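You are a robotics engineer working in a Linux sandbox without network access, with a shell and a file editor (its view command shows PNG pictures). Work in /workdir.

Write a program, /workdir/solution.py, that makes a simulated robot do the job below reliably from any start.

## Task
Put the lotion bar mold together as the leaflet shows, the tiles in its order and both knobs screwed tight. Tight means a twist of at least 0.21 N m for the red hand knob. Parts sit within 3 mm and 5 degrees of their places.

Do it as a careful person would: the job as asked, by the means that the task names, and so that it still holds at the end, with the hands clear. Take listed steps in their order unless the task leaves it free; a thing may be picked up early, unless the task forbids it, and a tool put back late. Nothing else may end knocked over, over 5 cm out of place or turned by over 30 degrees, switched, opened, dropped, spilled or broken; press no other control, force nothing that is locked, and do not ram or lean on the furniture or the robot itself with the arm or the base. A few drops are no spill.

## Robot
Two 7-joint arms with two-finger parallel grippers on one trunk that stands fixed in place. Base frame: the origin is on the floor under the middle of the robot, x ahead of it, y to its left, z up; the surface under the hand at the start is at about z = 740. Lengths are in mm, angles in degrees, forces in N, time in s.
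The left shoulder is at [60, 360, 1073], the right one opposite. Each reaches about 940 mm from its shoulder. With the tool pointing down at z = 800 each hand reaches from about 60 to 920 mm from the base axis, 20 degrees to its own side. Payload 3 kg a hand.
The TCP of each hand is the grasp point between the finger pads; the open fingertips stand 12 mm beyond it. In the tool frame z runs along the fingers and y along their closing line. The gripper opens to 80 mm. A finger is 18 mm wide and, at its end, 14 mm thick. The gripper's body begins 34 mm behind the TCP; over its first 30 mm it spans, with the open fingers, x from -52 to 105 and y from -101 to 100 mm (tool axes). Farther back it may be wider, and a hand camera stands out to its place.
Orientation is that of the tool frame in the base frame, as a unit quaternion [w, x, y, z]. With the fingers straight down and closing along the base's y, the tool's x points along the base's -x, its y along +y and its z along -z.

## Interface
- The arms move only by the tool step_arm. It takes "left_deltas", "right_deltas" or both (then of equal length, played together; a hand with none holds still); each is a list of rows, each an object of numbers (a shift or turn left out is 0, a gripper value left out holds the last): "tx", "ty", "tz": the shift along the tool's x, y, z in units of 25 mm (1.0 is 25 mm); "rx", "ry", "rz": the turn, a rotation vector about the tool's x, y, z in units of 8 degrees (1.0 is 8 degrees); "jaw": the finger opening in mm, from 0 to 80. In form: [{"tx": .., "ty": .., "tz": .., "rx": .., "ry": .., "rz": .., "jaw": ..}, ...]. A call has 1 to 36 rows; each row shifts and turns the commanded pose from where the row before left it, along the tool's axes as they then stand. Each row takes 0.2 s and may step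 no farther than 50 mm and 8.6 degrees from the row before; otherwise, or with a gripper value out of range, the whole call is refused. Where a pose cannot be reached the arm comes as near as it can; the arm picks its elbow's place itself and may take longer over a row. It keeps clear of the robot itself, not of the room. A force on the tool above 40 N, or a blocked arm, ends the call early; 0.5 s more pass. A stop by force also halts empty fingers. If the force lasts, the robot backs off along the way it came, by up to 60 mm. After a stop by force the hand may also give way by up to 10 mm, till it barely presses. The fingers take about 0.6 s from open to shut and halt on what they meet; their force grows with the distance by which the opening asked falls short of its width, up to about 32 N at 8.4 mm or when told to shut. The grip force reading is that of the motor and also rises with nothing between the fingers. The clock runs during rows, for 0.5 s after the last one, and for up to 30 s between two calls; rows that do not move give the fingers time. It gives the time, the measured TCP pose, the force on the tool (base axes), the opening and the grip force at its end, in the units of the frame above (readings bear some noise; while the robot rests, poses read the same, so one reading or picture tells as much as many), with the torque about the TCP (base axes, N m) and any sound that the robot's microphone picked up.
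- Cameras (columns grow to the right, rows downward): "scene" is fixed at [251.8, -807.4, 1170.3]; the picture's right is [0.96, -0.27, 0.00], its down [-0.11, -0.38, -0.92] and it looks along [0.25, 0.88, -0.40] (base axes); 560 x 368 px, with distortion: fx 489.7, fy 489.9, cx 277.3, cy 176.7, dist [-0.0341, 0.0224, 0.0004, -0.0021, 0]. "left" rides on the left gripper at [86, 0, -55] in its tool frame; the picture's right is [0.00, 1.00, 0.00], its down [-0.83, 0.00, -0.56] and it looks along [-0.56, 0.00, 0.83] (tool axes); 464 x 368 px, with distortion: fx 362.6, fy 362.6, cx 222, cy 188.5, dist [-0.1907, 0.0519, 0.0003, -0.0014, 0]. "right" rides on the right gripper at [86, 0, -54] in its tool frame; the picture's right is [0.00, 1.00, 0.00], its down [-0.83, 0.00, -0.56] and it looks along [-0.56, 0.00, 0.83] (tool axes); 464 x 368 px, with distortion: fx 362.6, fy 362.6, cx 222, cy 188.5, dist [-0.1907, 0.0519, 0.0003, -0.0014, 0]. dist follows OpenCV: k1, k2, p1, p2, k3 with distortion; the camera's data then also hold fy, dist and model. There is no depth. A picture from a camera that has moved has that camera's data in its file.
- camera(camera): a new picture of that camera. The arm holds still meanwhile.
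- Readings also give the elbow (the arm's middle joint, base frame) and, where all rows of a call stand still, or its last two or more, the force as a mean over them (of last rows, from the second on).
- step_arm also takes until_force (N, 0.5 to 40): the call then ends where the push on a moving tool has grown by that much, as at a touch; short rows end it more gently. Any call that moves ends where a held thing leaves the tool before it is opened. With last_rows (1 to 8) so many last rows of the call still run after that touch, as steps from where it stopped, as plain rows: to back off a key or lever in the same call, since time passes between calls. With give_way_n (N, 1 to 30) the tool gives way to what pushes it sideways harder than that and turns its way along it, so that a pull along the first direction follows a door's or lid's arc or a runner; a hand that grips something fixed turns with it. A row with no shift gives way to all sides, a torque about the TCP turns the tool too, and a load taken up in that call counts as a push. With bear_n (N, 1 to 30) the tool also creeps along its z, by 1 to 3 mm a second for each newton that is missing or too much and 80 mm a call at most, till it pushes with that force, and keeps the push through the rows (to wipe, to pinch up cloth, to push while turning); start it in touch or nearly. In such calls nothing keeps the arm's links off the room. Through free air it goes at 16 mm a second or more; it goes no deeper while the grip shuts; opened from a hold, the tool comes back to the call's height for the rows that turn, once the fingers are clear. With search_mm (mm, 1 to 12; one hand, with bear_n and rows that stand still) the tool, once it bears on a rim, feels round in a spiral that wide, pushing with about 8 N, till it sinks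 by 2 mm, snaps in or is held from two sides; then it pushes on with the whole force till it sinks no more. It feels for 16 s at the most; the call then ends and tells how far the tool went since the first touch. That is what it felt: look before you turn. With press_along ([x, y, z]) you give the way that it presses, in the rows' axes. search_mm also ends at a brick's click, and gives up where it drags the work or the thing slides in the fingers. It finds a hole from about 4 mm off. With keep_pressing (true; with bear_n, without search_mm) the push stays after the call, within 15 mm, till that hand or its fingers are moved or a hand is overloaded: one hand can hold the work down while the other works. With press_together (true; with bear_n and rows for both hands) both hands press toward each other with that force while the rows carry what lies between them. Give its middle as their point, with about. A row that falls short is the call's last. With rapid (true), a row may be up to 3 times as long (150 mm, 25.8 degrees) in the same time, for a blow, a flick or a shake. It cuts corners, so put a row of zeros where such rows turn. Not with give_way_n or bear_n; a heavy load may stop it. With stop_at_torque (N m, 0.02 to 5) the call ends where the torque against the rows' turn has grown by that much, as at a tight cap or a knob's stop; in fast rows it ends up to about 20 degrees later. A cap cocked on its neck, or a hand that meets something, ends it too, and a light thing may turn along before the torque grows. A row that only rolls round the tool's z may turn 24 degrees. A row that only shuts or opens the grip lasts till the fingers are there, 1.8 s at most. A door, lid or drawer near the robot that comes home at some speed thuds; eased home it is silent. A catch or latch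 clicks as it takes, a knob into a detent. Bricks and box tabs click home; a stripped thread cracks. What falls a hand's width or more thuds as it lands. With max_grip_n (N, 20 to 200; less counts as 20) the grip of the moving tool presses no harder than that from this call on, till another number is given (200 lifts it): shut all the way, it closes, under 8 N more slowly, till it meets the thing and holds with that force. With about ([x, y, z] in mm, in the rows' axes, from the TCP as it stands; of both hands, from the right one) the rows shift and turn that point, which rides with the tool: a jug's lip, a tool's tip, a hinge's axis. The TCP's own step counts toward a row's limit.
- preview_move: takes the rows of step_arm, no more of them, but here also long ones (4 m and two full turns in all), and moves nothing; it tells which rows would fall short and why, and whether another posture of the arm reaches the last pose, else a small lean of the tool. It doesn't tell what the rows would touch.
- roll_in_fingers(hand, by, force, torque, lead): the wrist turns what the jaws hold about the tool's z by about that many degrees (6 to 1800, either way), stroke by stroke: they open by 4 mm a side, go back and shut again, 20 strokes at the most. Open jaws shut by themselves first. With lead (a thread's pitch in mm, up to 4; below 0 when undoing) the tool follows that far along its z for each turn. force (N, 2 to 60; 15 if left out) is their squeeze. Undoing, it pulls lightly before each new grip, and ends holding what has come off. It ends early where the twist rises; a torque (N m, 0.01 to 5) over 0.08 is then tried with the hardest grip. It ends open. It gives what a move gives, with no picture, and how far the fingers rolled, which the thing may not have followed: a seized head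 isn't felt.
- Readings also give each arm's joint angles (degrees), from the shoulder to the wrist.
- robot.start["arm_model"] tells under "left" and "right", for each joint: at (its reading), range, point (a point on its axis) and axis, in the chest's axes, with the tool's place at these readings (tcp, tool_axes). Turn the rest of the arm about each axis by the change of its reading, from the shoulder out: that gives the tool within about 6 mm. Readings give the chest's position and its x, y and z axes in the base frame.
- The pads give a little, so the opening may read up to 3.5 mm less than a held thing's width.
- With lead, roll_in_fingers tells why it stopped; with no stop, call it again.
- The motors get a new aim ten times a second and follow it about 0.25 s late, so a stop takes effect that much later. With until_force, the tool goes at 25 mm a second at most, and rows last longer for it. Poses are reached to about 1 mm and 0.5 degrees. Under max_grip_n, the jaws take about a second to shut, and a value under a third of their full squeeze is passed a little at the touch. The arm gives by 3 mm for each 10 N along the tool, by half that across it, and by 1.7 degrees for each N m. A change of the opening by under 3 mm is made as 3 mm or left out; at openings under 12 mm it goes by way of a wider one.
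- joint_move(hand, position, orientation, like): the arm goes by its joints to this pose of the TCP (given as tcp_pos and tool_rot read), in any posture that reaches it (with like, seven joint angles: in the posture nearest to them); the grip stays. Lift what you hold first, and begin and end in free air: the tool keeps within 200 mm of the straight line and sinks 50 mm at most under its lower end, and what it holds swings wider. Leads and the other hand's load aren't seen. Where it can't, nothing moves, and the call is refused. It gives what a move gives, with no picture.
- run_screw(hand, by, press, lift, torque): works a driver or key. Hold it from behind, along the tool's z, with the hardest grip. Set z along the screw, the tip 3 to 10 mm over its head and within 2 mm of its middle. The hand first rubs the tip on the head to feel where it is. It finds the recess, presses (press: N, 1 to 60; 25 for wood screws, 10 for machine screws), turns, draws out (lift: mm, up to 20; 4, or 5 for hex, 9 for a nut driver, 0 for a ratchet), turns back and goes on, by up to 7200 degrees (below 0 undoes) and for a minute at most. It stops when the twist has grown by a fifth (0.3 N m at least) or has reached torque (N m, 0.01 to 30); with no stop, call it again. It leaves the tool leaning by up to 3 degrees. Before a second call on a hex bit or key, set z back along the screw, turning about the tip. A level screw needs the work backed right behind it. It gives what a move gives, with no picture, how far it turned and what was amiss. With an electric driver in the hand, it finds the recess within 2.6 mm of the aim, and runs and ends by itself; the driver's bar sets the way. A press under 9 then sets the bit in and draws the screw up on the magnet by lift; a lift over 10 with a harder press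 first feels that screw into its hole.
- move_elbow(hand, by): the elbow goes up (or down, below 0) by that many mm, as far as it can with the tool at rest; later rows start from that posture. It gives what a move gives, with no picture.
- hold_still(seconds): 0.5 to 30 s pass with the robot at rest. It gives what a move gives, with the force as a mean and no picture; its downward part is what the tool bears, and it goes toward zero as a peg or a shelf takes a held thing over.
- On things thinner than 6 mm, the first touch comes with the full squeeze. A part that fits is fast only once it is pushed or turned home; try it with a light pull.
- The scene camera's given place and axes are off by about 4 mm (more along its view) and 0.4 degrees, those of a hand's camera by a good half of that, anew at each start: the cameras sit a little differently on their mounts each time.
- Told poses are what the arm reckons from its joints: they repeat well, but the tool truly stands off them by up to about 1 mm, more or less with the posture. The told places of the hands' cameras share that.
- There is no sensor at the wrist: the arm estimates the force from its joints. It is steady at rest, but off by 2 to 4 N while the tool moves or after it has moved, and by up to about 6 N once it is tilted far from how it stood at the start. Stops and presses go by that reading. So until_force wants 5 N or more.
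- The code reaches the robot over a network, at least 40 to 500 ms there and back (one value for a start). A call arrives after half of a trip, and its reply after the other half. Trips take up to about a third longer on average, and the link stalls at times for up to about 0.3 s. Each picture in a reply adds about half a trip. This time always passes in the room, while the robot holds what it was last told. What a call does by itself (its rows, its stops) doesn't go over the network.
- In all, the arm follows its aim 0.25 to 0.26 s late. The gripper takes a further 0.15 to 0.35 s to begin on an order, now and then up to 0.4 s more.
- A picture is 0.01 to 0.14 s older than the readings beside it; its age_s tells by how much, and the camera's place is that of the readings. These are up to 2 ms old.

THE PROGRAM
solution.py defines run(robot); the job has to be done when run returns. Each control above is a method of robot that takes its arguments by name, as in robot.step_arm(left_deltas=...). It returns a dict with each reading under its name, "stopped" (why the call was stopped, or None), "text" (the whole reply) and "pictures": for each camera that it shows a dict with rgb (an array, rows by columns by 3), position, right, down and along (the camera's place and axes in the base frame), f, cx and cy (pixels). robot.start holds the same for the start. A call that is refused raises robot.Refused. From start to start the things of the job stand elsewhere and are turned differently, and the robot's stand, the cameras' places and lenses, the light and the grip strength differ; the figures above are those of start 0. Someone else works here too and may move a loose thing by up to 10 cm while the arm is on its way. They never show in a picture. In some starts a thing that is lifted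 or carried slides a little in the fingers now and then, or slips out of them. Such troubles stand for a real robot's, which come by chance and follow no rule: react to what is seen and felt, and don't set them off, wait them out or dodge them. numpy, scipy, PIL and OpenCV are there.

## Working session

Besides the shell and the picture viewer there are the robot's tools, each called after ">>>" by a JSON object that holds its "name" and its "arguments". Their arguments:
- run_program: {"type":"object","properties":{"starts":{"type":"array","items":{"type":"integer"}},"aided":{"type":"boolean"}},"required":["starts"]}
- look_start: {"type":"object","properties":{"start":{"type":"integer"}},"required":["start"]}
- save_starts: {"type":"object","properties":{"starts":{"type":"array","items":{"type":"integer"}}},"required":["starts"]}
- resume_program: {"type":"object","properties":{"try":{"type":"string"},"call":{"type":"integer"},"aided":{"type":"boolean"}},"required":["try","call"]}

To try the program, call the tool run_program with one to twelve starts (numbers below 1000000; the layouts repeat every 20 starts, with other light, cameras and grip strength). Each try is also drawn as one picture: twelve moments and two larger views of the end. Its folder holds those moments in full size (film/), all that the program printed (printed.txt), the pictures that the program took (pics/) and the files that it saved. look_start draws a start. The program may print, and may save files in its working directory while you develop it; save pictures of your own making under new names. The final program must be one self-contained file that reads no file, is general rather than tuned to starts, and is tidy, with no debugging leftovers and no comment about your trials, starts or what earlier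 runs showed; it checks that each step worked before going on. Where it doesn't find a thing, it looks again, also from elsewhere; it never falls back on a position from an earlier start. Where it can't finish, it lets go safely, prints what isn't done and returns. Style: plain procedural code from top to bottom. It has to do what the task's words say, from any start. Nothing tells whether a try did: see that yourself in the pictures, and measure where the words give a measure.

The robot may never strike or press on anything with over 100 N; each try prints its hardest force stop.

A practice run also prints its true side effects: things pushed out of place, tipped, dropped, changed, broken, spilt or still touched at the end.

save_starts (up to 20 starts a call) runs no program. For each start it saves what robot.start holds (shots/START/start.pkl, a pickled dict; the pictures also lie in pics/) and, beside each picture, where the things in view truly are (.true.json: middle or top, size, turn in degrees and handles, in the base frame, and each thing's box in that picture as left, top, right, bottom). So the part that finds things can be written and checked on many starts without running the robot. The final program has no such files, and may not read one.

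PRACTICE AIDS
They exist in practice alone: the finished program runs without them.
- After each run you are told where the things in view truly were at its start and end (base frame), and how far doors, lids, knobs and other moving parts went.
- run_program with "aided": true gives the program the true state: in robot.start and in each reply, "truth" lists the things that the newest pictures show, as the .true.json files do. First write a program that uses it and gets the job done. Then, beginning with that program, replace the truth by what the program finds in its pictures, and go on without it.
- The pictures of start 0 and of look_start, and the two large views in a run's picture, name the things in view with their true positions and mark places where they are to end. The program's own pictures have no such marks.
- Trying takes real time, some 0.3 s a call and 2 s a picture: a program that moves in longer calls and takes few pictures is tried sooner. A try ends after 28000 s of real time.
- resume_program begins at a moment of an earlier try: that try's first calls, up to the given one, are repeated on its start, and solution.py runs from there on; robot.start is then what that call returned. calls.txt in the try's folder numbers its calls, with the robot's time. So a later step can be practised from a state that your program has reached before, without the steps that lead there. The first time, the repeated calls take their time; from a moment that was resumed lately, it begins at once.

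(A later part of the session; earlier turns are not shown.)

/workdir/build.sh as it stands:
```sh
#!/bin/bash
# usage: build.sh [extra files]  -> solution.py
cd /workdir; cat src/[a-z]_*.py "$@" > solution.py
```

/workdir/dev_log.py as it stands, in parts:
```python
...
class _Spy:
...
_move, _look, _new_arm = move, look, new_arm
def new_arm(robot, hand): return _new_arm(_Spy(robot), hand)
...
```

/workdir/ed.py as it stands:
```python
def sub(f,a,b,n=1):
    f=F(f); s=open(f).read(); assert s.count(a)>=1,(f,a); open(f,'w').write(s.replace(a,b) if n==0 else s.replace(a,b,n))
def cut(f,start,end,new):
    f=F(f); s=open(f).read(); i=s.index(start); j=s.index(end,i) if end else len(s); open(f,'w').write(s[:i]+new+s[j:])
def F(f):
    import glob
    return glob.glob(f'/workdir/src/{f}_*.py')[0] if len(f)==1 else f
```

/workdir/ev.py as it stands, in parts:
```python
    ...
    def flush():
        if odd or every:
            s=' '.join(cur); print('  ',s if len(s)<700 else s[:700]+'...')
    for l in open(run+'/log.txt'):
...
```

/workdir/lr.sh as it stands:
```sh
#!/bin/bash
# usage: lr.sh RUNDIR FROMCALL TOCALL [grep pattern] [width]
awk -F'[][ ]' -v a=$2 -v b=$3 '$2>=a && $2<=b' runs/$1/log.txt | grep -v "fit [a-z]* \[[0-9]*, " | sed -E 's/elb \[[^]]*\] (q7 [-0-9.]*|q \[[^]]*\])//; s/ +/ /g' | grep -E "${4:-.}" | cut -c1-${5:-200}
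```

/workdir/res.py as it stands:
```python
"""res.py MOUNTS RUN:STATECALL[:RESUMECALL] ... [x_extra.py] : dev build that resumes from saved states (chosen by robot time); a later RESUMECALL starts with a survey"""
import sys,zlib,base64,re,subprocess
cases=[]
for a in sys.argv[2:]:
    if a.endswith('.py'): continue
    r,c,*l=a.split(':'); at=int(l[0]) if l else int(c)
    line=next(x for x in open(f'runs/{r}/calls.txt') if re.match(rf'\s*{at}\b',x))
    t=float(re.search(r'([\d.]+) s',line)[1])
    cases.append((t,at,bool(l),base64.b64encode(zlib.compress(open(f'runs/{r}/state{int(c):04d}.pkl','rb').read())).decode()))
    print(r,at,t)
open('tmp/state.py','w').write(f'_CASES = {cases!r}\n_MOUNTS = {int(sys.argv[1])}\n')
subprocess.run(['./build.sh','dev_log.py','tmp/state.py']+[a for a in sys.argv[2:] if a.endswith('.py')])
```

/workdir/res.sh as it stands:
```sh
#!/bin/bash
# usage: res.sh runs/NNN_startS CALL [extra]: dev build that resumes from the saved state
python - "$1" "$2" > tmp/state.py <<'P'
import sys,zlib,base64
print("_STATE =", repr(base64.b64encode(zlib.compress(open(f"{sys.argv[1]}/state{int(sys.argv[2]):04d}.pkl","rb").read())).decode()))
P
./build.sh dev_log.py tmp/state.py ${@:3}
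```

>>> {"name": "resume_program", "arguments": {"try": "031_start1014", "call": 477}}

```text
start 1014: the program crashed; ended at 788 s after 0 calls; force stops 0; side effects: none; picture: runs/033_start1014/film.png
truly, at the start (base frame, mm): mold base middle [575.0, 115.0, 790.0], turned -90.0 degrees; honeycomb tile middle [596.0, 314.0, 756.0], turned -46.0 degrees; flower tile middle [687.0, 406.0, 756.0], turned 30.0 degrees; leaf tile middle [676.0, 301.0, 756.0], turned 74.0 degrees; star tile middle [591.0, 391.0, 756.0], turned 51.0 degrees; stripe tile middle [608.0, 495.0, 746.0], turned -169.0 degrees; long mold wall middle [437.0, 116.0, 772.0], turned -90.0 degrees; long mold wall middle [483.0, 116.0, 772.0], turned -90.0 degrees; mold end middle [683.0, -131.0, 769.0], turned 0.0 degrees; mold divider middle [640.0, -131.0, 769.0], turned 0.0 degrees; mold divider middle [597.0, -130.0, 769.0], turned 0.0 degrees; mold divider middle [554.0, -130.0, 769.0], turned 0.0 degrees; mold divider middle [511.0, -130.0, 769.0], turned 0.0 degrees; mold end middle [468.0, -129.0, 769.0], turned 0.0 degrees; clamp frame middle [689.0, 114.0, 766.0], turned -90.0 degrees; red hand knob middle [481.0, 270.0, 760.0], turned 102.0 degrees
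truly, at the end (base frame, mm): mold base middle [572.0, 114.0, 790.0], turned -92.0 degrees; honeycomb tile middle [574.0, 194.0, 776.0], turned -92.0 degrees; flower tile middle [573.0, 154.0, 776.0], turned -92.0 degrees; leaf tile middle [572.0, 114.0, 776.0], turned 88.0 degrees; star tile middle [570.0, 74.0, 776.0], turned 88.0 degrees; stripe tile middle [569.0, 34.0, 776.0], turned 88.0 degrees; long mold wall middle [539.0, 114.0, 786.0], turned -92.0 degrees; long mold wall middle [603.0, 113.0, 786.0], turned -92.0 degrees; mold end middle [568.0, 12.0, 789.0], turned -92.0 degrees; mold divider middle [570.0, 54.0, 789.0], turned -92.0 degrees; mold divider middle [572.0, 133.0, 789.0], turned 89.0 degrees; mold divider middle [573.0, 173.0, 789.0], turned 89.0 degrees; mold divider middle [570.0, 93.0, 789.0], turned 89.0 degrees; mold end middle [574.0, 215.0, 789.0], turned 88.0 degrees; clamp frame middle [672.0, 116.0, 770.0], turned -99.0 degrees; red hand knob middle [481.0, 270.0, 760.0], turned 102.0 degrees
Traceback (most recent call last):
  File "solution.py", line 1800, in run
    job = {"arms": [new_arm(robot, hand) for hand in SIDE], "things": [], "board": None, "base": None, "rounds": 0}
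                    ~~~~~~~^^^^^^^^^^^^^
  File "solution.py", line 1858, in new_arm
    def new_arm(robot, hand): return _new_arm(_Spy(robot), hand)
                                     ~~~~~~~~^^^^^^^^^^^^^^^^^^^
  File "solution.py", line 715, in new_arm
    told = make_view(robot.start["pictures"][hand], OPEN, MOUNT)["tool"][:3, 3]
                     ~~~~~~~~~~~~~~~~~~~~~~~^^^^^^
KeyError: 'left'
```

>>> {"name": "resume_program", "arguments": {"try": "031_start1009", "call": 451}}

```text
start 1009: the program crashed; ended at 808 s after 0 calls; force stops 0; side effects: none; picture: runs/034_start1009/film.png
truly, at the start (base frame, mm): mold base middle [513.0, 14.0, 790.0], turned -88.0 degrees; honeycomb tile middle [517.0, 205.0, 756.0], turned -170.0 degrees; flower tile middle [452.0, 284.0, 756.0], turned -99.0 degrees; leaf tile middle [639.0, 211.0, 756.0], turned 107.0 degrees; star tile middle [447.0, 422.0, 746.0], turned 176.0 degrees; stripe tile middle [547.0, 437.0, 746.0], turned -34.0 degrees; long mold wall middle [376.0, 9.0, 772.0], turned -88.0 degrees; long mold wall middle [422.0, 10.0, 772.0], turned -88.0 degrees; mold end middle [633.0, -227.0, 769.0], turned 2.0 degrees; mold divider middle [590.0, -229.0, 769.0], turned 2.0 degrees; mold divider middle [547.0, -230.0, 769.0], turned 2.0 degrees; mold divider middle [504.0, -232.0, 769.0], turned 2.0 degrees; mold divider middle [461.0, -233.0, 769.0], turned 2.0 degrees; mold end middle [418.0, -235.0, 769.0], turned 2.0 degrees; clamp frame middle [627.0, 18.0, 766.0], turned -88.0 degrees; red hand knob middle [431.0, 221.0, 760.0], turned -88.0 degrees
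truly, at the end (base frame, mm): mold base middle [514.0, 14.0, 790.0], turned -88.0 degrees; honeycomb tile middle [511.0, 93.0, 776.0], turned 92.0 degrees; flower tile middle [512.0, 54.0, 776.0], turned -88.0 degrees; leaf tile middle [514.0, 13.0, 776.0], turned 92.0 degrees; star tile middle [515.0, -27.0, 776.0], turned 92.0 degrees; stripe tile middle [517.0, -66.0, 776.0], turned -88.0 degrees; long mold wall middle [482.0, 13.0, 786.0], turned -88.0 degrees; long mold wall middle [546.0, 15.0, 786.0], turned -88.0 degrees; mold end middle [517.0, -88.0, 789.0], turned -88.0 degrees; mold divider middle [514.0, 34.0, 789.0], turned -88.0 degrees; mold divider middle [510.0, -157.0, 765.0], turned 92.0 degrees; mold divider middle [530.0, -217.0, 761.0], turned 2.0 degrees; mold divider middle [511.0, 74.0, 789.0], turned -88.0 degrees; mold end middle [510.0, 116.0, 789.0], turned -88.0 degrees; clamp frame middle [627.0, 18.0, 766.0], turned -88.0 degrees; red hand knob middle [431.0, 221.0, 760.0], turned -88.0 degrees
Traceback (most recent call last):
  File "solution.py", line 1800, in run
    job = {"arms": [new_arm(robot, hand) for hand in SIDE], "things": [], "board": None, "base": None, "rounds": 0}
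                    ~~~~~~~^^^^^^^^^^^^^
  File "solution.py", line 1858, in new_arm
    def new_arm(robot, hand): return _new_arm(_Spy(robot), hand)
                                     ~~~~~~~~^^^^^^^^^^^^^^^^^^^
  File "solution.py", line 715, in new_arm
    told = make_view(robot.start["pictures"][hand], OPEN, MOUNT)["tool"][:3, 3]
                     ~~~~~~~~~~~~~~~~~~~~~~~^^^^^^
KeyError: 'left'
```

>>> {"name": "resume_program", "arguments": {"try": "031_start1010", "call": 313}}

```text
start 1010: the program crashed; ended at 499 s after 0 calls; force stops 0; side effects: none; picture: runs/035_start1010/film.png
truly, at the start (base frame, mm): mold base middle [564.0, -16.0, 790.0], turned -88.0 degrees; honeycomb tile middle [569.0, 197.0, 756.0], turned 136.0 degrees; flower tile middle [560.0, 283.0, 756.0], turned 27.0 degrees; leaf tile middle [646.0, 197.0, 756.0], turned -88.0 degrees; star tile middle [629.0, 383.0, 746.0], turned 105.0 degrees; stripe tile middle [488.0, 313.0, 756.0], turned -169.0 degrees; long mold wall middle [426.0, -22.0, 772.0], turned -88.0 degrees; long mold wall middle [472.0, -20.0, 772.0], turned -88.0 degrees; mold end middle [684.0, -256.0, 769.0], turned 2.0 degrees; mold divider middle [641.0, -258.0, 769.0], turned 2.0 degrees; mold divider middle [598.0, -260.0, 769.0], turned 2.0 degrees; mold divider middle [555.0, -262.0, 769.0], turned 2.0 degrees; mold divider middle [512.0, -263.0, 769.0], turned 2.0 degrees; mold end middle [469.0, -265.0, 769.0], turned 2.0 degrees; clamp frame middle [678.0, -11.0, 766.0], turned -88.0 degrees; red hand knob middle [481.0, 191.0, 760.0], turned -88.0 degrees
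truly, at the end (base frame, mm): mold base middle [564.0, -16.0, 790.0], turned -88.0 degrees; honeycomb tile middle [561.0, 64.0, 776.0], turned 93.0 degrees; flower tile middle [563.0, 24.0, 776.0], turned -88.0 degrees; leaf tile middle [564.0, -16.0, 776.0], turned -88.0 degrees; star tile middle [566.0, -56.0, 776.0], turned 93.0 degrees; stripe tile middle [568.0, -96.0, 776.0], turned 92.0 degrees; long mold wall middle [532.0, -18.0, 786.0], turned -88.0 degrees; long mold wall middle [597.0, -15.0, 786.0], turned -88.0 degrees; mold end middle [560.0, 86.0, 789.0], turned -87.0 degrees; mold divider middle [641.0, -258.0, 769.0], turned 2.0 degrees; mold divider middle [598.0, -260.0, 769.0], turned 2.0 degrees; mold divider middle [555.0, -262.0, 769.0], turned 2.0 degrees; mold divider middle [512.0, -263.0, 769.0], turned 2.0 degrees; mold end middle [448.0, -241.0, 769.0], turned 172.0 degrees; clamp frame middle [678.0, -11.0, 766.0], turned -88.0 degrees; red hand knob middle [481.0, 191.0, 760.0], turned -88.0 degrees
Traceback (most recent call last):
  File "solution.py", line 1800, in run
    job = {"arms": [new_arm(robot, hand) for hand in SIDE], "things": [], "board": None, "base": None, "rounds": 0}
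                    ~~~~~~~^^^^^^^^^^^^^
  File "solution.py", line 1858, in new_arm
    def new_arm(robot, hand): return _new_arm(_Spy(robot), hand)
                                     ~~~~~~~~^^^^^^^^^^^^^^^^^^^
  File "solution.py", line 715, in new_arm
    told = make_view(robot.start["pictures"][hand], OPEN, MOUNT)["tool"][:3, 3]
                     ~~~~~~~~~~~~~~~~~~~~~~~^^^^^^
KeyError: 'left'
```

```bash
cd /workdir && python - <<'E'
from ed import *
sub('dev_log.py','def new_arm(robot, hand): return _new_arm(_Spy(robot), hand)','def new_arm(robot, hand): return {"robot": _Spy(robot)} if "_CASES" in globals() else _new_arm(_Spy(robot), hand)')
E
rm -rf runs/032_* runs/033_* runs/034_* runs/035_*; python res.py 2 031_start1015:313:379 031_start1014:463:477 031_start1009:441:451 031_start1010:304:313
```

```text
031_start1015 379 596.4
031_start1014 477 787.7
031_start1009 451 808.3
031_start1010 313 499.0
```

>>> {"name": "resume_program", "arguments": {"try": "031_start1015", "call": 379}}

```text
start 1015: the program ran to its end; ended at 2370 s after 906 calls; force stops 0; side effects: none; picture: runs/036_start1015/film.png
truly, at the start (base frame, mm): mold base middle [561.0, -10.0, 790.0], turned -90.0 degrees; honeycomb tile middle [551.0, 200.0, 756.0], turned -90.0 degrees; flower tile middle [625.0, 330.0, 754.0], turned 15.0 degrees; leaf tile middle [627.0, 223.0, 756.0], turned -172.0 degrees; star tile middle [541.0, 380.0, 746.0], turned -66.0 degrees; stripe tile middle [697.0, 268.0, 756.0], turned 158.0 degrees; long mold wall middle [423.0, -10.0, 772.0], turned -90.0 degrees; long mold wall middle [469.0, -10.0, 772.0], turned -90.0 degrees; mold end middle [671.0, -255.0, 769.0], turned 0.0 degrees; mold divider middle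 [628.0, -255.0, 769.0], turned 0.0 degrees; mold divider middle [585.0, -255.0, 769.0], turned 0.0 degrees; mold divider middle [542.0, -255.0, 769.0], turned 0.0 degrees; mold divider middle [499.0, -255.0, 769.0], turned 0.0 degrees; mold end middle [456.0, -255.0, 769.0], turned 0.0 degrees; clamp frame middle [675.0, -10.0, 766.0], turned -90.0 degrees; red hand knob middle [473.0, 182.0, 760.0], turned 87.0 degrees
truly, at the end (base frame, mm): mold base middle [565.0, -17.0, 790.0], turned -91.0 degrees; honeycomb tile middle [566.0, 63.0, 776.0], turned -91.0 degrees; flower tile middle [566.0, 23.0, 776.0], turned -91.0 degrees; leaf tile middle [565.0, -17.0, 776.0], turned 89.0 degrees; star tile middle [564.0, -57.0, 776.0], turned -91.0 degrees; stripe tile middle [564.0, -97.0, 776.0], turned -91.0 degrees; long mold wall middle [542.0, 230.0, 754.0], turned 150.0 degrees; long mold wall middle [597.0, -17.0, 786.0], turned -91.0 degrees; mold end middle [671.0, -255.0, 769.0], turned 0.0 degrees; mold divider middle [628.0, -255.0, 769.0], turned 0.0 degrees; mold divider middle [585.0, -255.0, 769.0], turned 0.0 degrees; mold divider middle [542.0, -255.0, 769.0], turned 0.0 degrees; mold divider middle [499.0, -255.0, 769.0], turned 0.0 degrees; mold end middle [456.0, -255.0, 769.0], turned 0.0 degrees; clamp frame middle [675.0, -10.0, 766.0], turned -90.0 degrees; red hand knob middle [473.0, 182.0, 760.0], turned 87.0 degrees
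Not done: still to be fitted and screwed down: wall, end.
```

```bash
cd /workdir && sed -i 's/len(s)<700 else s\[:700\]/len(s)<1300 else s[:1300]/' ev.py && python ev.py runs/036_*; ./lr.sh 036_start1015 379 2000 "CHOOSE|DRAG_PLAN|FREE_SPOT" 190 | head -24; ./lr.sh 036_start1015 423 436 "move" 170
```

```text
== runs/036_start1015 Not done: still to be fitted and screwed down: wall, end.
   start survey@418v11(9)
   [422] wall pale: NOPLAN DRAG@429 survey@470v25(9) plan(r c24.8 t110 w44.0 REGRIP) {SLIP17}@483 setdown@485 survey@526v41(10) NOPLAN DRAG@541 survey@580v55(10) NOPLAN DRAG@595 survey@634v69(10) INSPECT-no@638v71 NOPLAN survey@678v83(9) plan(l c15.7 t172 w8 REGRIP) setdown@699 survey@738v100(9) plan(l c20.4 t94 w44.0 REGRIP) setdown@759 survey@798v117(9) plan(l c25.3 t84 w44.0 REGRIP) setdown@823 survey@862v136(9) NOPLAN DRAG@877 survey@916v150(10) NOPLAN DRAG@931 survey@970v164(9) plan(l c23.1 t85 w44.0 REGRIP) setdown@991 survey@1030v181(9) plan(l c26.3 t84 w44.0 REGRIP) PICK-lost@1044v186 survey@1082v198(9) plan(l c24.3 t85 w44.0 REGRIP) setdown@1107 survey@1146v217(9) plan(l c23.1 t84 w44.0 REGRIP) setdown@1171 survey@1210v236(9) plan(l c23.8 t85 w44.0 REGRIP) setdown@1235 survey@1274v255(9)
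[422 680s] CHOOSE -> None (1.0s)
[422 680s] DRAG_PLAN pale wall <[468.6 -11.6 771.3] h90.1 l110.5> <[ 0. -32. 14.] h0.0 l0.0> -> DRAG pale wall <[468.6 -11.6 771.3] h90.1 l110.5> right <[487.5 -13.8 783.9] h-89.9 l180.0> [ 
[474 790s] CHOOSE -> PLAN pale wall <[468.7 -78.5 771.4] h90.3 l110.5> right cost 24.8 grip <[-93. -2. 22.7] h-180.0 l69.5> w44.0 tilt 0 seat None (1.1s)
[482 807s] FREE_SPOT right <[0. 0. 0.] h0.0 l0.0> -> <[578.5 147.5 759.9] h-150.0 l180.0> (12.9s)
[530 889s] CHOOSE -> None (3.1s)
[530 889s] DRAG_PLAN pale wall <[595.9 -18. 766.2] h89.2 l15.5> <[ 0. -32. 14.] h0.0 l0.0> -> DRAG pale wall <[595.9 -18. 766.2] h89.2 l15.5> left <[601.3 -15.8 820.4] h89.2 l180.0> [-10.47 
[584 982s] CHOOSE -> None (3.5s)
[584 982s] DRAG_PLAN pale wall <[596.5 -17.4 766.5] h89.2 l15.3> <[ 0. -32. 14.] h0.0 l0.0> -> DRAG pale wall <[596.5 -17.4 766.5] h89.2 l15.3> left <[601.8 -19.6 820.7] h89.2 l180.0> [ 20.9
[638 1084s] CHOOSE -> None (0.0s)
[686 1181s] CHOOSE -> PLAN pale wall <[669. 193.6 801.9] h31.6 l173.0> left cost 15.7 grip <[-1.7 0. 9.4] h0.0 l7.5> w8 tilt 22 seat None (0.1s)
[694 1197s] FREE_SPOT left <[0. 0. 0.] h0.0 l22.0> -> <[572. 255.3 797.4] h180.0 l158.0> (1.3s)
[746 1299s] CHOOSE -> PLAN pale wall <[576. 221.2 757.5] h177.7 l94.5> left cost 20.4 grip <[ 0. 8.1 21.4] h-0.0 l85.5> w44.0 tilt 0 seat None (0.5s)
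[754 1318s] FREE_SPOT left <[0. 0. 0.] h0.0 l0.0> -> <[499.9 253. 764.5] h30.0 l180.0> (1.2s)
[810 1431s] CHOOSE -> PLAN pale wall <[488.9 271.6 751.6] h29.9 l84.2> left cost 25.3 grip <[-0. 7.5 22.8] h-180.0 l95.8> w44.0 tilt 0 seat None (1.3s)
[818 1450s] FREE_SPOT left <[0. 0. 0.] h0.0 l0.0> -> <[538.2 233. 764.3] h150.0 l180.0> (1.1s)
[866 1538s] CHOOSE -> None (3.5s)
[866 1538s] DRAG_PLAN pale wall <[595.8 -17.4 766.5] h89.3 l16.0> <[ 0. -32. 14.] h0.0 l0.0> -> DRAG pale wall <[595.8 -17.4 766.5] h89.3 l16.0> left <[601.3 -19.6 820.6] h89.3 l180.0> [ 20.
[920 1637s] CHOOSE -> None (3.5s)
[920 1637s] DRAG_PLAN pale wall <[597.2 -18.2 765.8] h89.2 l14.4> <[ 0. -32. 14.] h0.0 l0.0> -> DRAG pale wall <[597.2 -18.2 765.8] h89.2 l14.4> left <[602.2 -16. 820.1] h89.2 l180.0> [-10.4
[978 1758s] CHOOSE -> PLAN pale wall <[552.6 249.6 752.2] h149.8 l84.8> left cost 23.1 grip <[-0. -7.8 22.7] h-0.1 l95.2> w44.0 tilt 0 seat None (0.9s)
[986 1777s] FREE_SPOT left <[0. 0. 0.] h0.0 l0.0> -> <[538.3 232.9 764. ] h150.0 l180.0> (1.3s)
[1042 1887s] CHOOSE -> PLAN pale wall <[551.8 249.3 751.4] h150.3 l84.1> left cost 26.3 grip <[-40. -7.5 22.8] h-0.1 l95.9> w44.0 tilt 0 seat None (1.2s)
[1094 1995s] CHOOSE -> PLAN pale wall <[551.6 249.4 751.7] h150.3 l84.7> left cost 24.3 grip <[-0. -7.8 22.7] h-0.2 l95.3> w44.0 tilt 0 seat None (1.1s)
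[1102 2012s] FREE_SPOT left <[0. 0. 0.] h0.0 l0.0> -> <[537.7 233.3 765.3] h150.0 l180.0> (1.3s)
[423 697s] move r [487.5 -13.8 850. ] miss [-0.16 -0.53 -0.22 -0. -0. 0.1 ] F [ 1.2 -1.1 1.3] w 80.0 {} 
[424 699s] move r [487.4 -14.1 849.9] miss [-0.08 -0.37 -0.01 -0. -0. 0.05] F [ 1.1 -1.2 1.3] w 0.0 {'jaw': 0} 
[425 701s] move r [487.5 -13.8 791.9] miss [-0.26 0.27 -0.34 -0. -0. 0.1 ] F [ 0.3 -0.9 1.5] w 0.0 {'pace': 10} 
[426 702s] move r [487.5 -13.8 771.9] miss [ 0.34 0.47 13.96 -0. -0. 0.1 ] F [0.8 0.1 3.2] w 0.0 {'pace': 3, 'until_force': 8, 'rest': 0} NOT
[427 704s] move r [487.8 -13.3 783.4] miss [-0.5 -0.3 2.4 -0.08 0.08 -0. ] F [-0.5 -0.9 8.1] w 0.0 {'pace': 2} 
[428 708s] move r [487.7 -83.5 784.6] miss [-0.93 -0.45 -1.4 0.04 -0.04 0. ] F [ 2. -0.3 2.9] w 0.0 {'pace': 4, 'until_force': 15} 
[429 709s] move r [486.7 -83.9 813.2] miss [ 0.1 -0.5 -0.8 0. 0. 0. ] F [ 1.2 -0.3 1.7] w 0.0 {'pace': 12} 
[430 711s] move r [486.8 -84.2 960. ] miss [-0.25 0.05 -0.22 0. -0. 0. ] F [ 0.1 -0.2 -1. ] w 0.0 {'rest': 0} 
[432 714s] move r [ 400. -380. 1060.] miss [ 0.62 0.47 -0.62 0. 0.11 0. ] F [ 1.5 -1.1 0.9] w 0.0 {} 
[434 717s] move l [ 421.3 190.8 1110. ] miss [ 0.05 0.01 0.1 0.06 0.01 -0.14] F [-0.6 1.1 -1.7] w 80.0 {} 
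```

```bash
cd /workdir && wc -l src/* && cat build.sh res.py ed.py
```

```text
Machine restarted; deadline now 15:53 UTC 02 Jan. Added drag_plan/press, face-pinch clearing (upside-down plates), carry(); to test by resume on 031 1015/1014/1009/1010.
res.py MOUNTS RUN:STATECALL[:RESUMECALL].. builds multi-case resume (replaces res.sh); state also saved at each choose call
   75 src/a_geom.py
  193 src/b_models.py
  186 src/c_fit.py
  237 src/d_find.py
   71 src/e_arm.py
  146 src/f_room.py
  205 src/g_grip.py
  326 src/h_measure.py
  370 src/i_job.py
 1809 total
#!/bin/bash
# usage: build.sh [extra files]  -> solution.py
cd /workdir; cat src/[a-z]_*.py "$@" > solution.py
"""res.py MOUNTS RUN:STATECALL[:RESUMECALL] ... [x_extra.py] : dev build that resumes from saved states (chosen by robot time); a later RESUMECALL starts with a survey"""
import sys,zlib,base64,re,subprocess
cases=[]
for a in sys.argv[2:]:
    if a.endswith('.py'): continue
    r,c,*l=a.split(':'); at=int(l[0]) if l else int(c)
    line=next(x for x in open(f'runs/{r}/calls.txt') if re.match(rf'\s*{at}\b',x))
    t=float(re.search(r'([\d.]+) s',line)[1])
    cases.append((t,at,bool(l),base64.b64encode(zlib.compress(open(f'runs/{r}/state{int(c):04d}.pkl','rb').read())).decode()))
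    print(r,at,t)
open('tmp/state.py','w').write(f'_CASES = {cases!r}\n_MOUNTS = {int(sys.argv[1])}\n')
subprocess.run(['./build.sh','dev_log.py','tmp/state.py']+[a for a in sys.argv[2:] if a.endswith('.py')])
def sub(f,a,b,n=1):
    f=F(f); s=open(f).read(); assert s.count(a)>=1,(f,a); open(f,'w').write(s.replace(a,b) if n==0 else s.replace(a,b,n))
def cut(f,start,end,new):
    f=F(f); s=open(f).read(); i=s.index(start); j=s.index(end,i) if end else len(s); open(f,'w').write(s[:i]+new+s[j:])
def F(f):
    import glob
    return glob.glob(f'/workdir/src/{f}_*.py')[0] if len(f)==1 else f
```

```bash
cd /workdir && cat src/a_geom.py src/b_models.py
```

```text
"""Puts the lotion bar mold together: tiles, walls, ends, dividers, clamp frame, knobs.

Lengths are in mm and angles in degrees. A pose is a 4 x 4 matrix. Every part is
found by its colour, and measured by fitting its edges to the hand cameras' pictures.
"""
import itertools

import cv2
import numpy as np
from scipy import ndimage
from scipy.spatial.transform import Rotation


# ---------------------------------------------------------------- poses

def shift(x=0.0, y=0.0, z=0.0):
    pose = np.eye(4)
    pose[:3, 3] = x, y, z
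    return pose


def turn(x=0.0, y=0.0, z=0.0):
    """The pose that turns by this rotation vector."""
    pose = np.eye(4)
    pose[:3, :3] = Rotation.from_rotvec([x, y, z], degrees=True).as_matrix()
    return pose


def inverse(pose):
    back = np.eye(4)
    back[:3, :3] = pose[:3, :3].T
    back[:3, 3] = -pose[:3, :3].T @ pose[:3, 3]
    return back


def apply(pose, points):
    return np.asarray(points, float) @ pose[:3, :3].T + pose[:3, 3]


def rotation_vector(pose):
    return Rotation.from_matrix(pose[:3, :3]).as_rotvec(degrees=True)


def difference(pose, other):
    """Shift and turn that lead from other to pose, in base axes."""
    return np.r_[pose[:3, 3] - other[:3, 3], rotation_vector(pose @ inverse(other))]


def nudged(pose, step):
    """The pose shifted and turned about its own origin, in base axes."""
    moved = turn(*step[3:]) @ pose
    moved[:3, 3] = pose[:3, 3] + step[:3]
    return moved


def heading(pose):
    return np.degrees(np.arctan2(pose[1, 0], pose[0, 0]))


def lean(pose):
    return np.degrees(np.arccos(np.clip(pose[2, 2], -1, 1)))


def wrapped(angle, period=360.0):
    return (angle + period / 2) % period - period / 2


def flat_pose(x, y, z, yaw):
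    return shift(x, y, z) @ turn(z=yaw)


def length(vector):
    return float(np.linalg.norm(vector))


# ---------------------------------------------------------------- the parts' shapes
# A shape holds points on its edges, the edges' directions, and boxes that fill it.
# Its origin is the middle of its underside, its x runs along its length.

BASE_TOP = 20.0
STUD_AT, STUD_TOP = 133.0, 79.0
PITCH = 40.0
WALL_AT, WALL_FOOT, WALL_HEIGHT = 32.0, 14.0, 44.0
END_AT = 102.0
PLATE_HEIGHT = 38.0
MOLD_TOP = BASE_TOP + PLATE_HEIGHT
FRAME_THICK, WINDOW = 8.0, (200, 54)
TILE_THICK = 12.0
FINGERTIP = 12.0
# length, thickness and height of the parts that stand on edge
PLATES = {"wall": (236, 8, WALL_HEIGHT), "end": (92, 8, PLATE_HEIGHT), "divider": (92, 4, PLATE_HEIGHT)}
MIDDLE = {"tile": (0, 0, 6), "knob": (0, 0, 11), "wall": (0, 0, 22), "end": (0, 0, 19), "divider": (0, 0, 19),
          "frame": (0, 0, 4)}


def line(start, end, spacing=2.0, facing=(0, 0, 0), also=(0, 0, 0), margin=1.0):
    """Points on a straight edge; it counts only when seen from the sides facing and also."""
    start, end = np.array(start, float), np.array(end, float)
    size = length(end - start)
    along = (end - start) / size
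    count = max(1, int(round((size - 2 * margin) / spacing)))
    steps = margin + (np.arange(count) + 0.5) * (size - 2 * margin) / count
    return np.c_[start + steps[:, None] * along, np.tile(np.r_[along, facing, also], (count, 1))]


def outline(corners, spacing=2.0):
    return [line(a, b, spacing) for a, b in zip(corners, corners[1:] + corners[:1])]


def rectangle(x0, x1, y0, y1, z, spacing=2.0):
    return outline([(x0, y0, z), (x1, y0, z), (x1, y1, z), (x0, y1, z)], spacing)


def bevelled(x0, x1, y0, y1, z, bevel, spacing=2.0):
    """The outline of a top with bevelled edges: a bevel's foot where it is seen, else its head."""
    edges = []
    for inset, height, side in ((0, z - bevel, 1), (bevel, z, -1)):
        a, b, c, d = x0 + inset, x1 - inset, y0 + inset, y1 - inset
        edges += [line((a, y, height), (b, y, height), spacing, (0, side * s, side)) for y, s in ((c, -1), (d, 1))]
        edges += [line((x, c, height), (x, d, height), spacing / 2, (side * s, 0, side)) for x, s in ((a, -1), (b, 1))]
    return edges


def uprights(x0, x1, y0, y1, z0, z1, spacing=2.0):
    return [line((x, y, z0), (x, y, z1), spacing) for x in (x0, x1) for y in (y0, y1)]


def circle(x, y, z, radius, count):
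    a = np.arange(count) * 2 * np.pi / count
    return [np.c_[x + radius * np.cos(a), y + radius * np.sin(a), z + 0 * a, -np.sin(a), np.cos(a), 0 * a]]


def column(x, radius, lobes, low, high):
    """The upright outlines, the lower rim and the upper rim of a round body with six lobes of that size."""
    a, up = np.arange(60) * np.pi / 30, np.array([0, 0, 1.0])
    rim = (radius + lobes * np.cos(6 * a))[:, None] * np.c_[np.cos(a), np.sin(a), 0 * a] + (x, 0, 0)
    along = np.roll(rim, -1, 0) - np.roll(rim, 1, 0)
    along /= np.linalg.norm(along, axis=1)[:, None]
    out = np.cross(along, up)
    sides = [line(point + low * up, point + high * up, 2.0, side * before, -side * after) for side in (-1, 1)
             for point, before, after in zip(rim, out + np.roll(out, 1, 0), out + np.roll(out, -1, 0))]
    rims = [[np.c_[rim + z * up, along, out], np.c_[rim + z * up, along, way + 0.4 * out, -out]]
            for z, way in ((low, -up), (high, up))]
    return sides, *rims


def lattice(boxes, inset):
    """Points about 4 mm apart, fewer in large boxes, that fill the boxes up to inset from their faces."""
    points = [np.zeros((0, 3))]
    for box in boxes:
        axes = [np.linspace(low + inset, high - inset, int(min(60, 2 + (high - low) // 4.5))) for low, high in box]
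        points.append(np.stack(np.meshgrid(*axes), -1).reshape(-1, 3))
    return np.vstack(points)


def shape(edges, boxes, margin=0.9):
    """Edges of other things that lie behind the shape, or within margin of that, count as hidden."""
    samples = np.vstack([np.zeros((0, 12))] + [np.pad(edge, ((0, 0), (0, 12 - edge.shape[1]))) for edge in edges])
    return {"points": samples[:, :3], "along": samples[:, 3:6], "facing": samples[:, 6:9], "also": samples[:, 9:],
            "boxes": np.array(boxes, float).reshape(-1, 3, 2), "margin": margin}


def base_shape():
    edges = rectangle(-150.1, 150.1, -50.1, 50.1, BASE_TOP, 3) + [line((-100, -43, BASE_TOP), (100, -43, BASE_TOP), 3)]
    for i in range(-2, 3):
        edges += bevelled(i * PITCH - 7.1, i * PITCH + 7.1, -18.1, 18.1, BASE_TOP + 5, 2.0)
    boxes = [(-150, 150, -50, 50, 0, BASE_TOP)]
    for x in (-STUD_AT, STUD_AT):
        edges += column(x, 4, 0, MOLD_TOP, STUD_TOP - 1)[0]
        boxes += [(x - a, x + a, -b, b, BASE_TOP, STUD_TOP) for a, b in ((3.5, 1.9), (1.9, 3.5))]
    return shape(edges, boxes)


def tile_shape():
    """A tile's edges are rounded, so they count only where they make its outline."""
    half, middle, edges = np.array([27, 17, TILE_THICK / 2]) - 0.2, np.array([0, 0, TILE_THICK / 2]), []
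    for (first, second, along), a, b in itertools.product(itertools.permutations(np.eye(3)), (-1, 1), (-1, 1)):
        centre = middle + half * (a * first + b * second)
        edges.append(line(centre - half * along, centre + half * along, 2.0, a * first, -b * second))
    return shape(edges, [np.c_[middle - half, middle + half].ravel()])


def wall_shape():
    ends = [-118, -106.3, -97.7, -62.3, -57.7, -22.3, -17.7]
    ends += [-x for x in reversed(ends)]
    top, notch = WALL_HEIGHT - 1, 25.3
    edges, boxes = rectangle(-118, 118, -4, 4, 0.6, 3), [(-118, 118, -4, 4, 0.6, notch)]
    for x0, x1 in zip(ends[::2], ends[1::2]):
        edges += bevelled(x0, x1, -4, 4, WALL_HEIGHT, 1.0, 2.5) + uprights(x0, x1, -4, 4, notch, top, 3)
        boxes.append((x0, x1, -4, 4, notch, top))
    edges += [line((x0, y, notch), (x1, y, notch)) for x0, x1 in zip(ends[1::2], ends[2::2]) for y in (-4, 4)]
    return shape(edges + uprights(-118, 118, -4, 4, 1, notch), boxes)


def plate_shape(thickness):
    """Seen end on, only the short edges tell where a plate is along its length, so they get many points."""
    half = thickness / 2
    edges = [line((-46, y, PLATE_HEIGHT), (46, y, PLATE_HEIGHT), 3) for y in (-half, half)]
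    for side, (x, z, seen) in itertools.product((-1, 1), ((46, 1, 1), (46, PLATE_HEIGHT - 0.7, 1), (45.3, PLATE_HEIGHT, -1))):
        edges.append(line((side * x, -half, z), (side * x, half, z), thickness / 20, (side * seen, 0, seen), margin=0.7))
    edges += uprights(-46, 46, -half, half, 1, PLATE_HEIGHT, 3)
    boxes = [(-46, 46, -half, half, 21, PLATE_HEIGHT)]
    for x0, x1 in ((-46, -36.5), (-27.5, 27.5), (36.5, 46)):
        edges += [line((x0, y, 0.5), (x1, y, 0.5)) for y in (-half, half)]
        boxes.append((x0, x1, -half, half, 0.5, 21))
    for x0, x1 in ((-36.5, -27.5), (27.5, 36.5)):
        edges += uprights(x0, x1, -half, half, 2, 21)
        edges += [line((x0, y, 21), (x1, y, 21)) for y in (-half, half)]
    return shape(edges, boxes)


def frame_shape():
    edges = rectangle(-148, 148, -39, 39, FRAME_THICK, 3) + rectangle(-148, 148, -39, 39, 0, 3)
    edges += rectangle(-100, 100, -27, 27, FRAME_THICK, 3) + rectangle(-100, 100, -27, 27, 0, 3)
    for x in (-STUD_AT, STUD_AT):
        edges += circle(x, 0, FRAME_THICK, 4.5, 20)
    boxes = [(-148, -100, -39, 39), (100, 148, -39, 39), (-100, 100, -39, -27), (-100, 100, 27, 39)]
    return shape(edges, [box + (0, FRAME_THICK) for box in boxes])


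def knob_shape():
    boss, foot, _ = column(0, 8.9, 0, 0, 6)
    edges = sum(column(0, 15.45, 0.88, 7.4, 17.4), []) + boss + [rim[::2] for rim in foot]
    head = [(-x, x, -y, y, 7.7, 17.1) for x, y in ((14.2, 4), (12, 8), (7.8, 11.8), (3, 13.9))]
    return shape(edges, head + [(-6.2, 6.2, -6.2, 6.2, 0.3, 7.7)])


def joined(pairs):
    """One shape out of (shape, pose) pairs."""
    edges = [np.hstack([apply(pose, form["points"])] + [form[key] @ pose[:3, :3].T for key in ("along", "facing", "also")])
             for form, pose in pairs]
    corners = [apply(pose, list(itertools.product(*box))) for form, pose in pairs for box in form["boxes"]]
    return shape(edges, [np.c_[points.min(0), points.max(0)] for points in corners])


def finger_shape(opening):
    """Both fingers in the tool frame."""
    half = opening / 2
    boxes = []
    for side in (-1, 1):
        boxes.append((-10, 10, *sorted((side * (half + 1.4), side * (half + 16))), -9, 12.5))
        boxes.append((-12, 12, *sorted((side * (half + 4), side * (half + 28))), -34, -3))
    return shape([], boxes)


def finger_marks(opening):
    """Edges on the fingers' sides that face the camera, in the tool frame."""
    marks = (((9.15, -6), (9.1, 8)), ((14.15, -6), (14.05, 8)), ((0, 8.5), (13, 8.5)), ((0, -6.5), (9, -6.5)),
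             ((7.6, -7), (0.3, -14.4)))
    return shape([line((9, side * (opening / 2 + y0), z0), (9, side * (opening / 2 + y1), z1), 0.6)
                  for side in (-1, 1) for (y0, z0), (y1, z1) in marks], [])


SHAPES = {"base": base_shape(), "tile": tile_shape(), "wall": wall_shape(), "end": plate_shape(8.0),
          "divider": plate_shape(4.0), "frame": frame_shape(), "knob": knob_shape(),
          "board": shape([], [(-330, 330, -161, 161, -10, 0)], -1.5), "leaflet": shape([], [(-220, 220, 0, 315, -120, 0)]),
          "frame stand": shape([], [(x - 6, x + 6, -46, 46, -12, 0) for x in (-80, 80)]),
          "wall stand": shape([], [(x - 14, x + 14, -13, 13, 0, 10) for x in (-75, 75)]),
          "end stand": shape([], [(-22, 22, -13, 13, 0, 10)]), "divider stand": shape([], [(-22, 22, -11, 11, 0, 10)])}
for form in SHAPES.values():
    form["inner"] = lattice(form["boxes"], 1.5)


def bottom(kind, pose):
    return apply(pose, SHAPES[kind]["points"])[:, 2].min()
```

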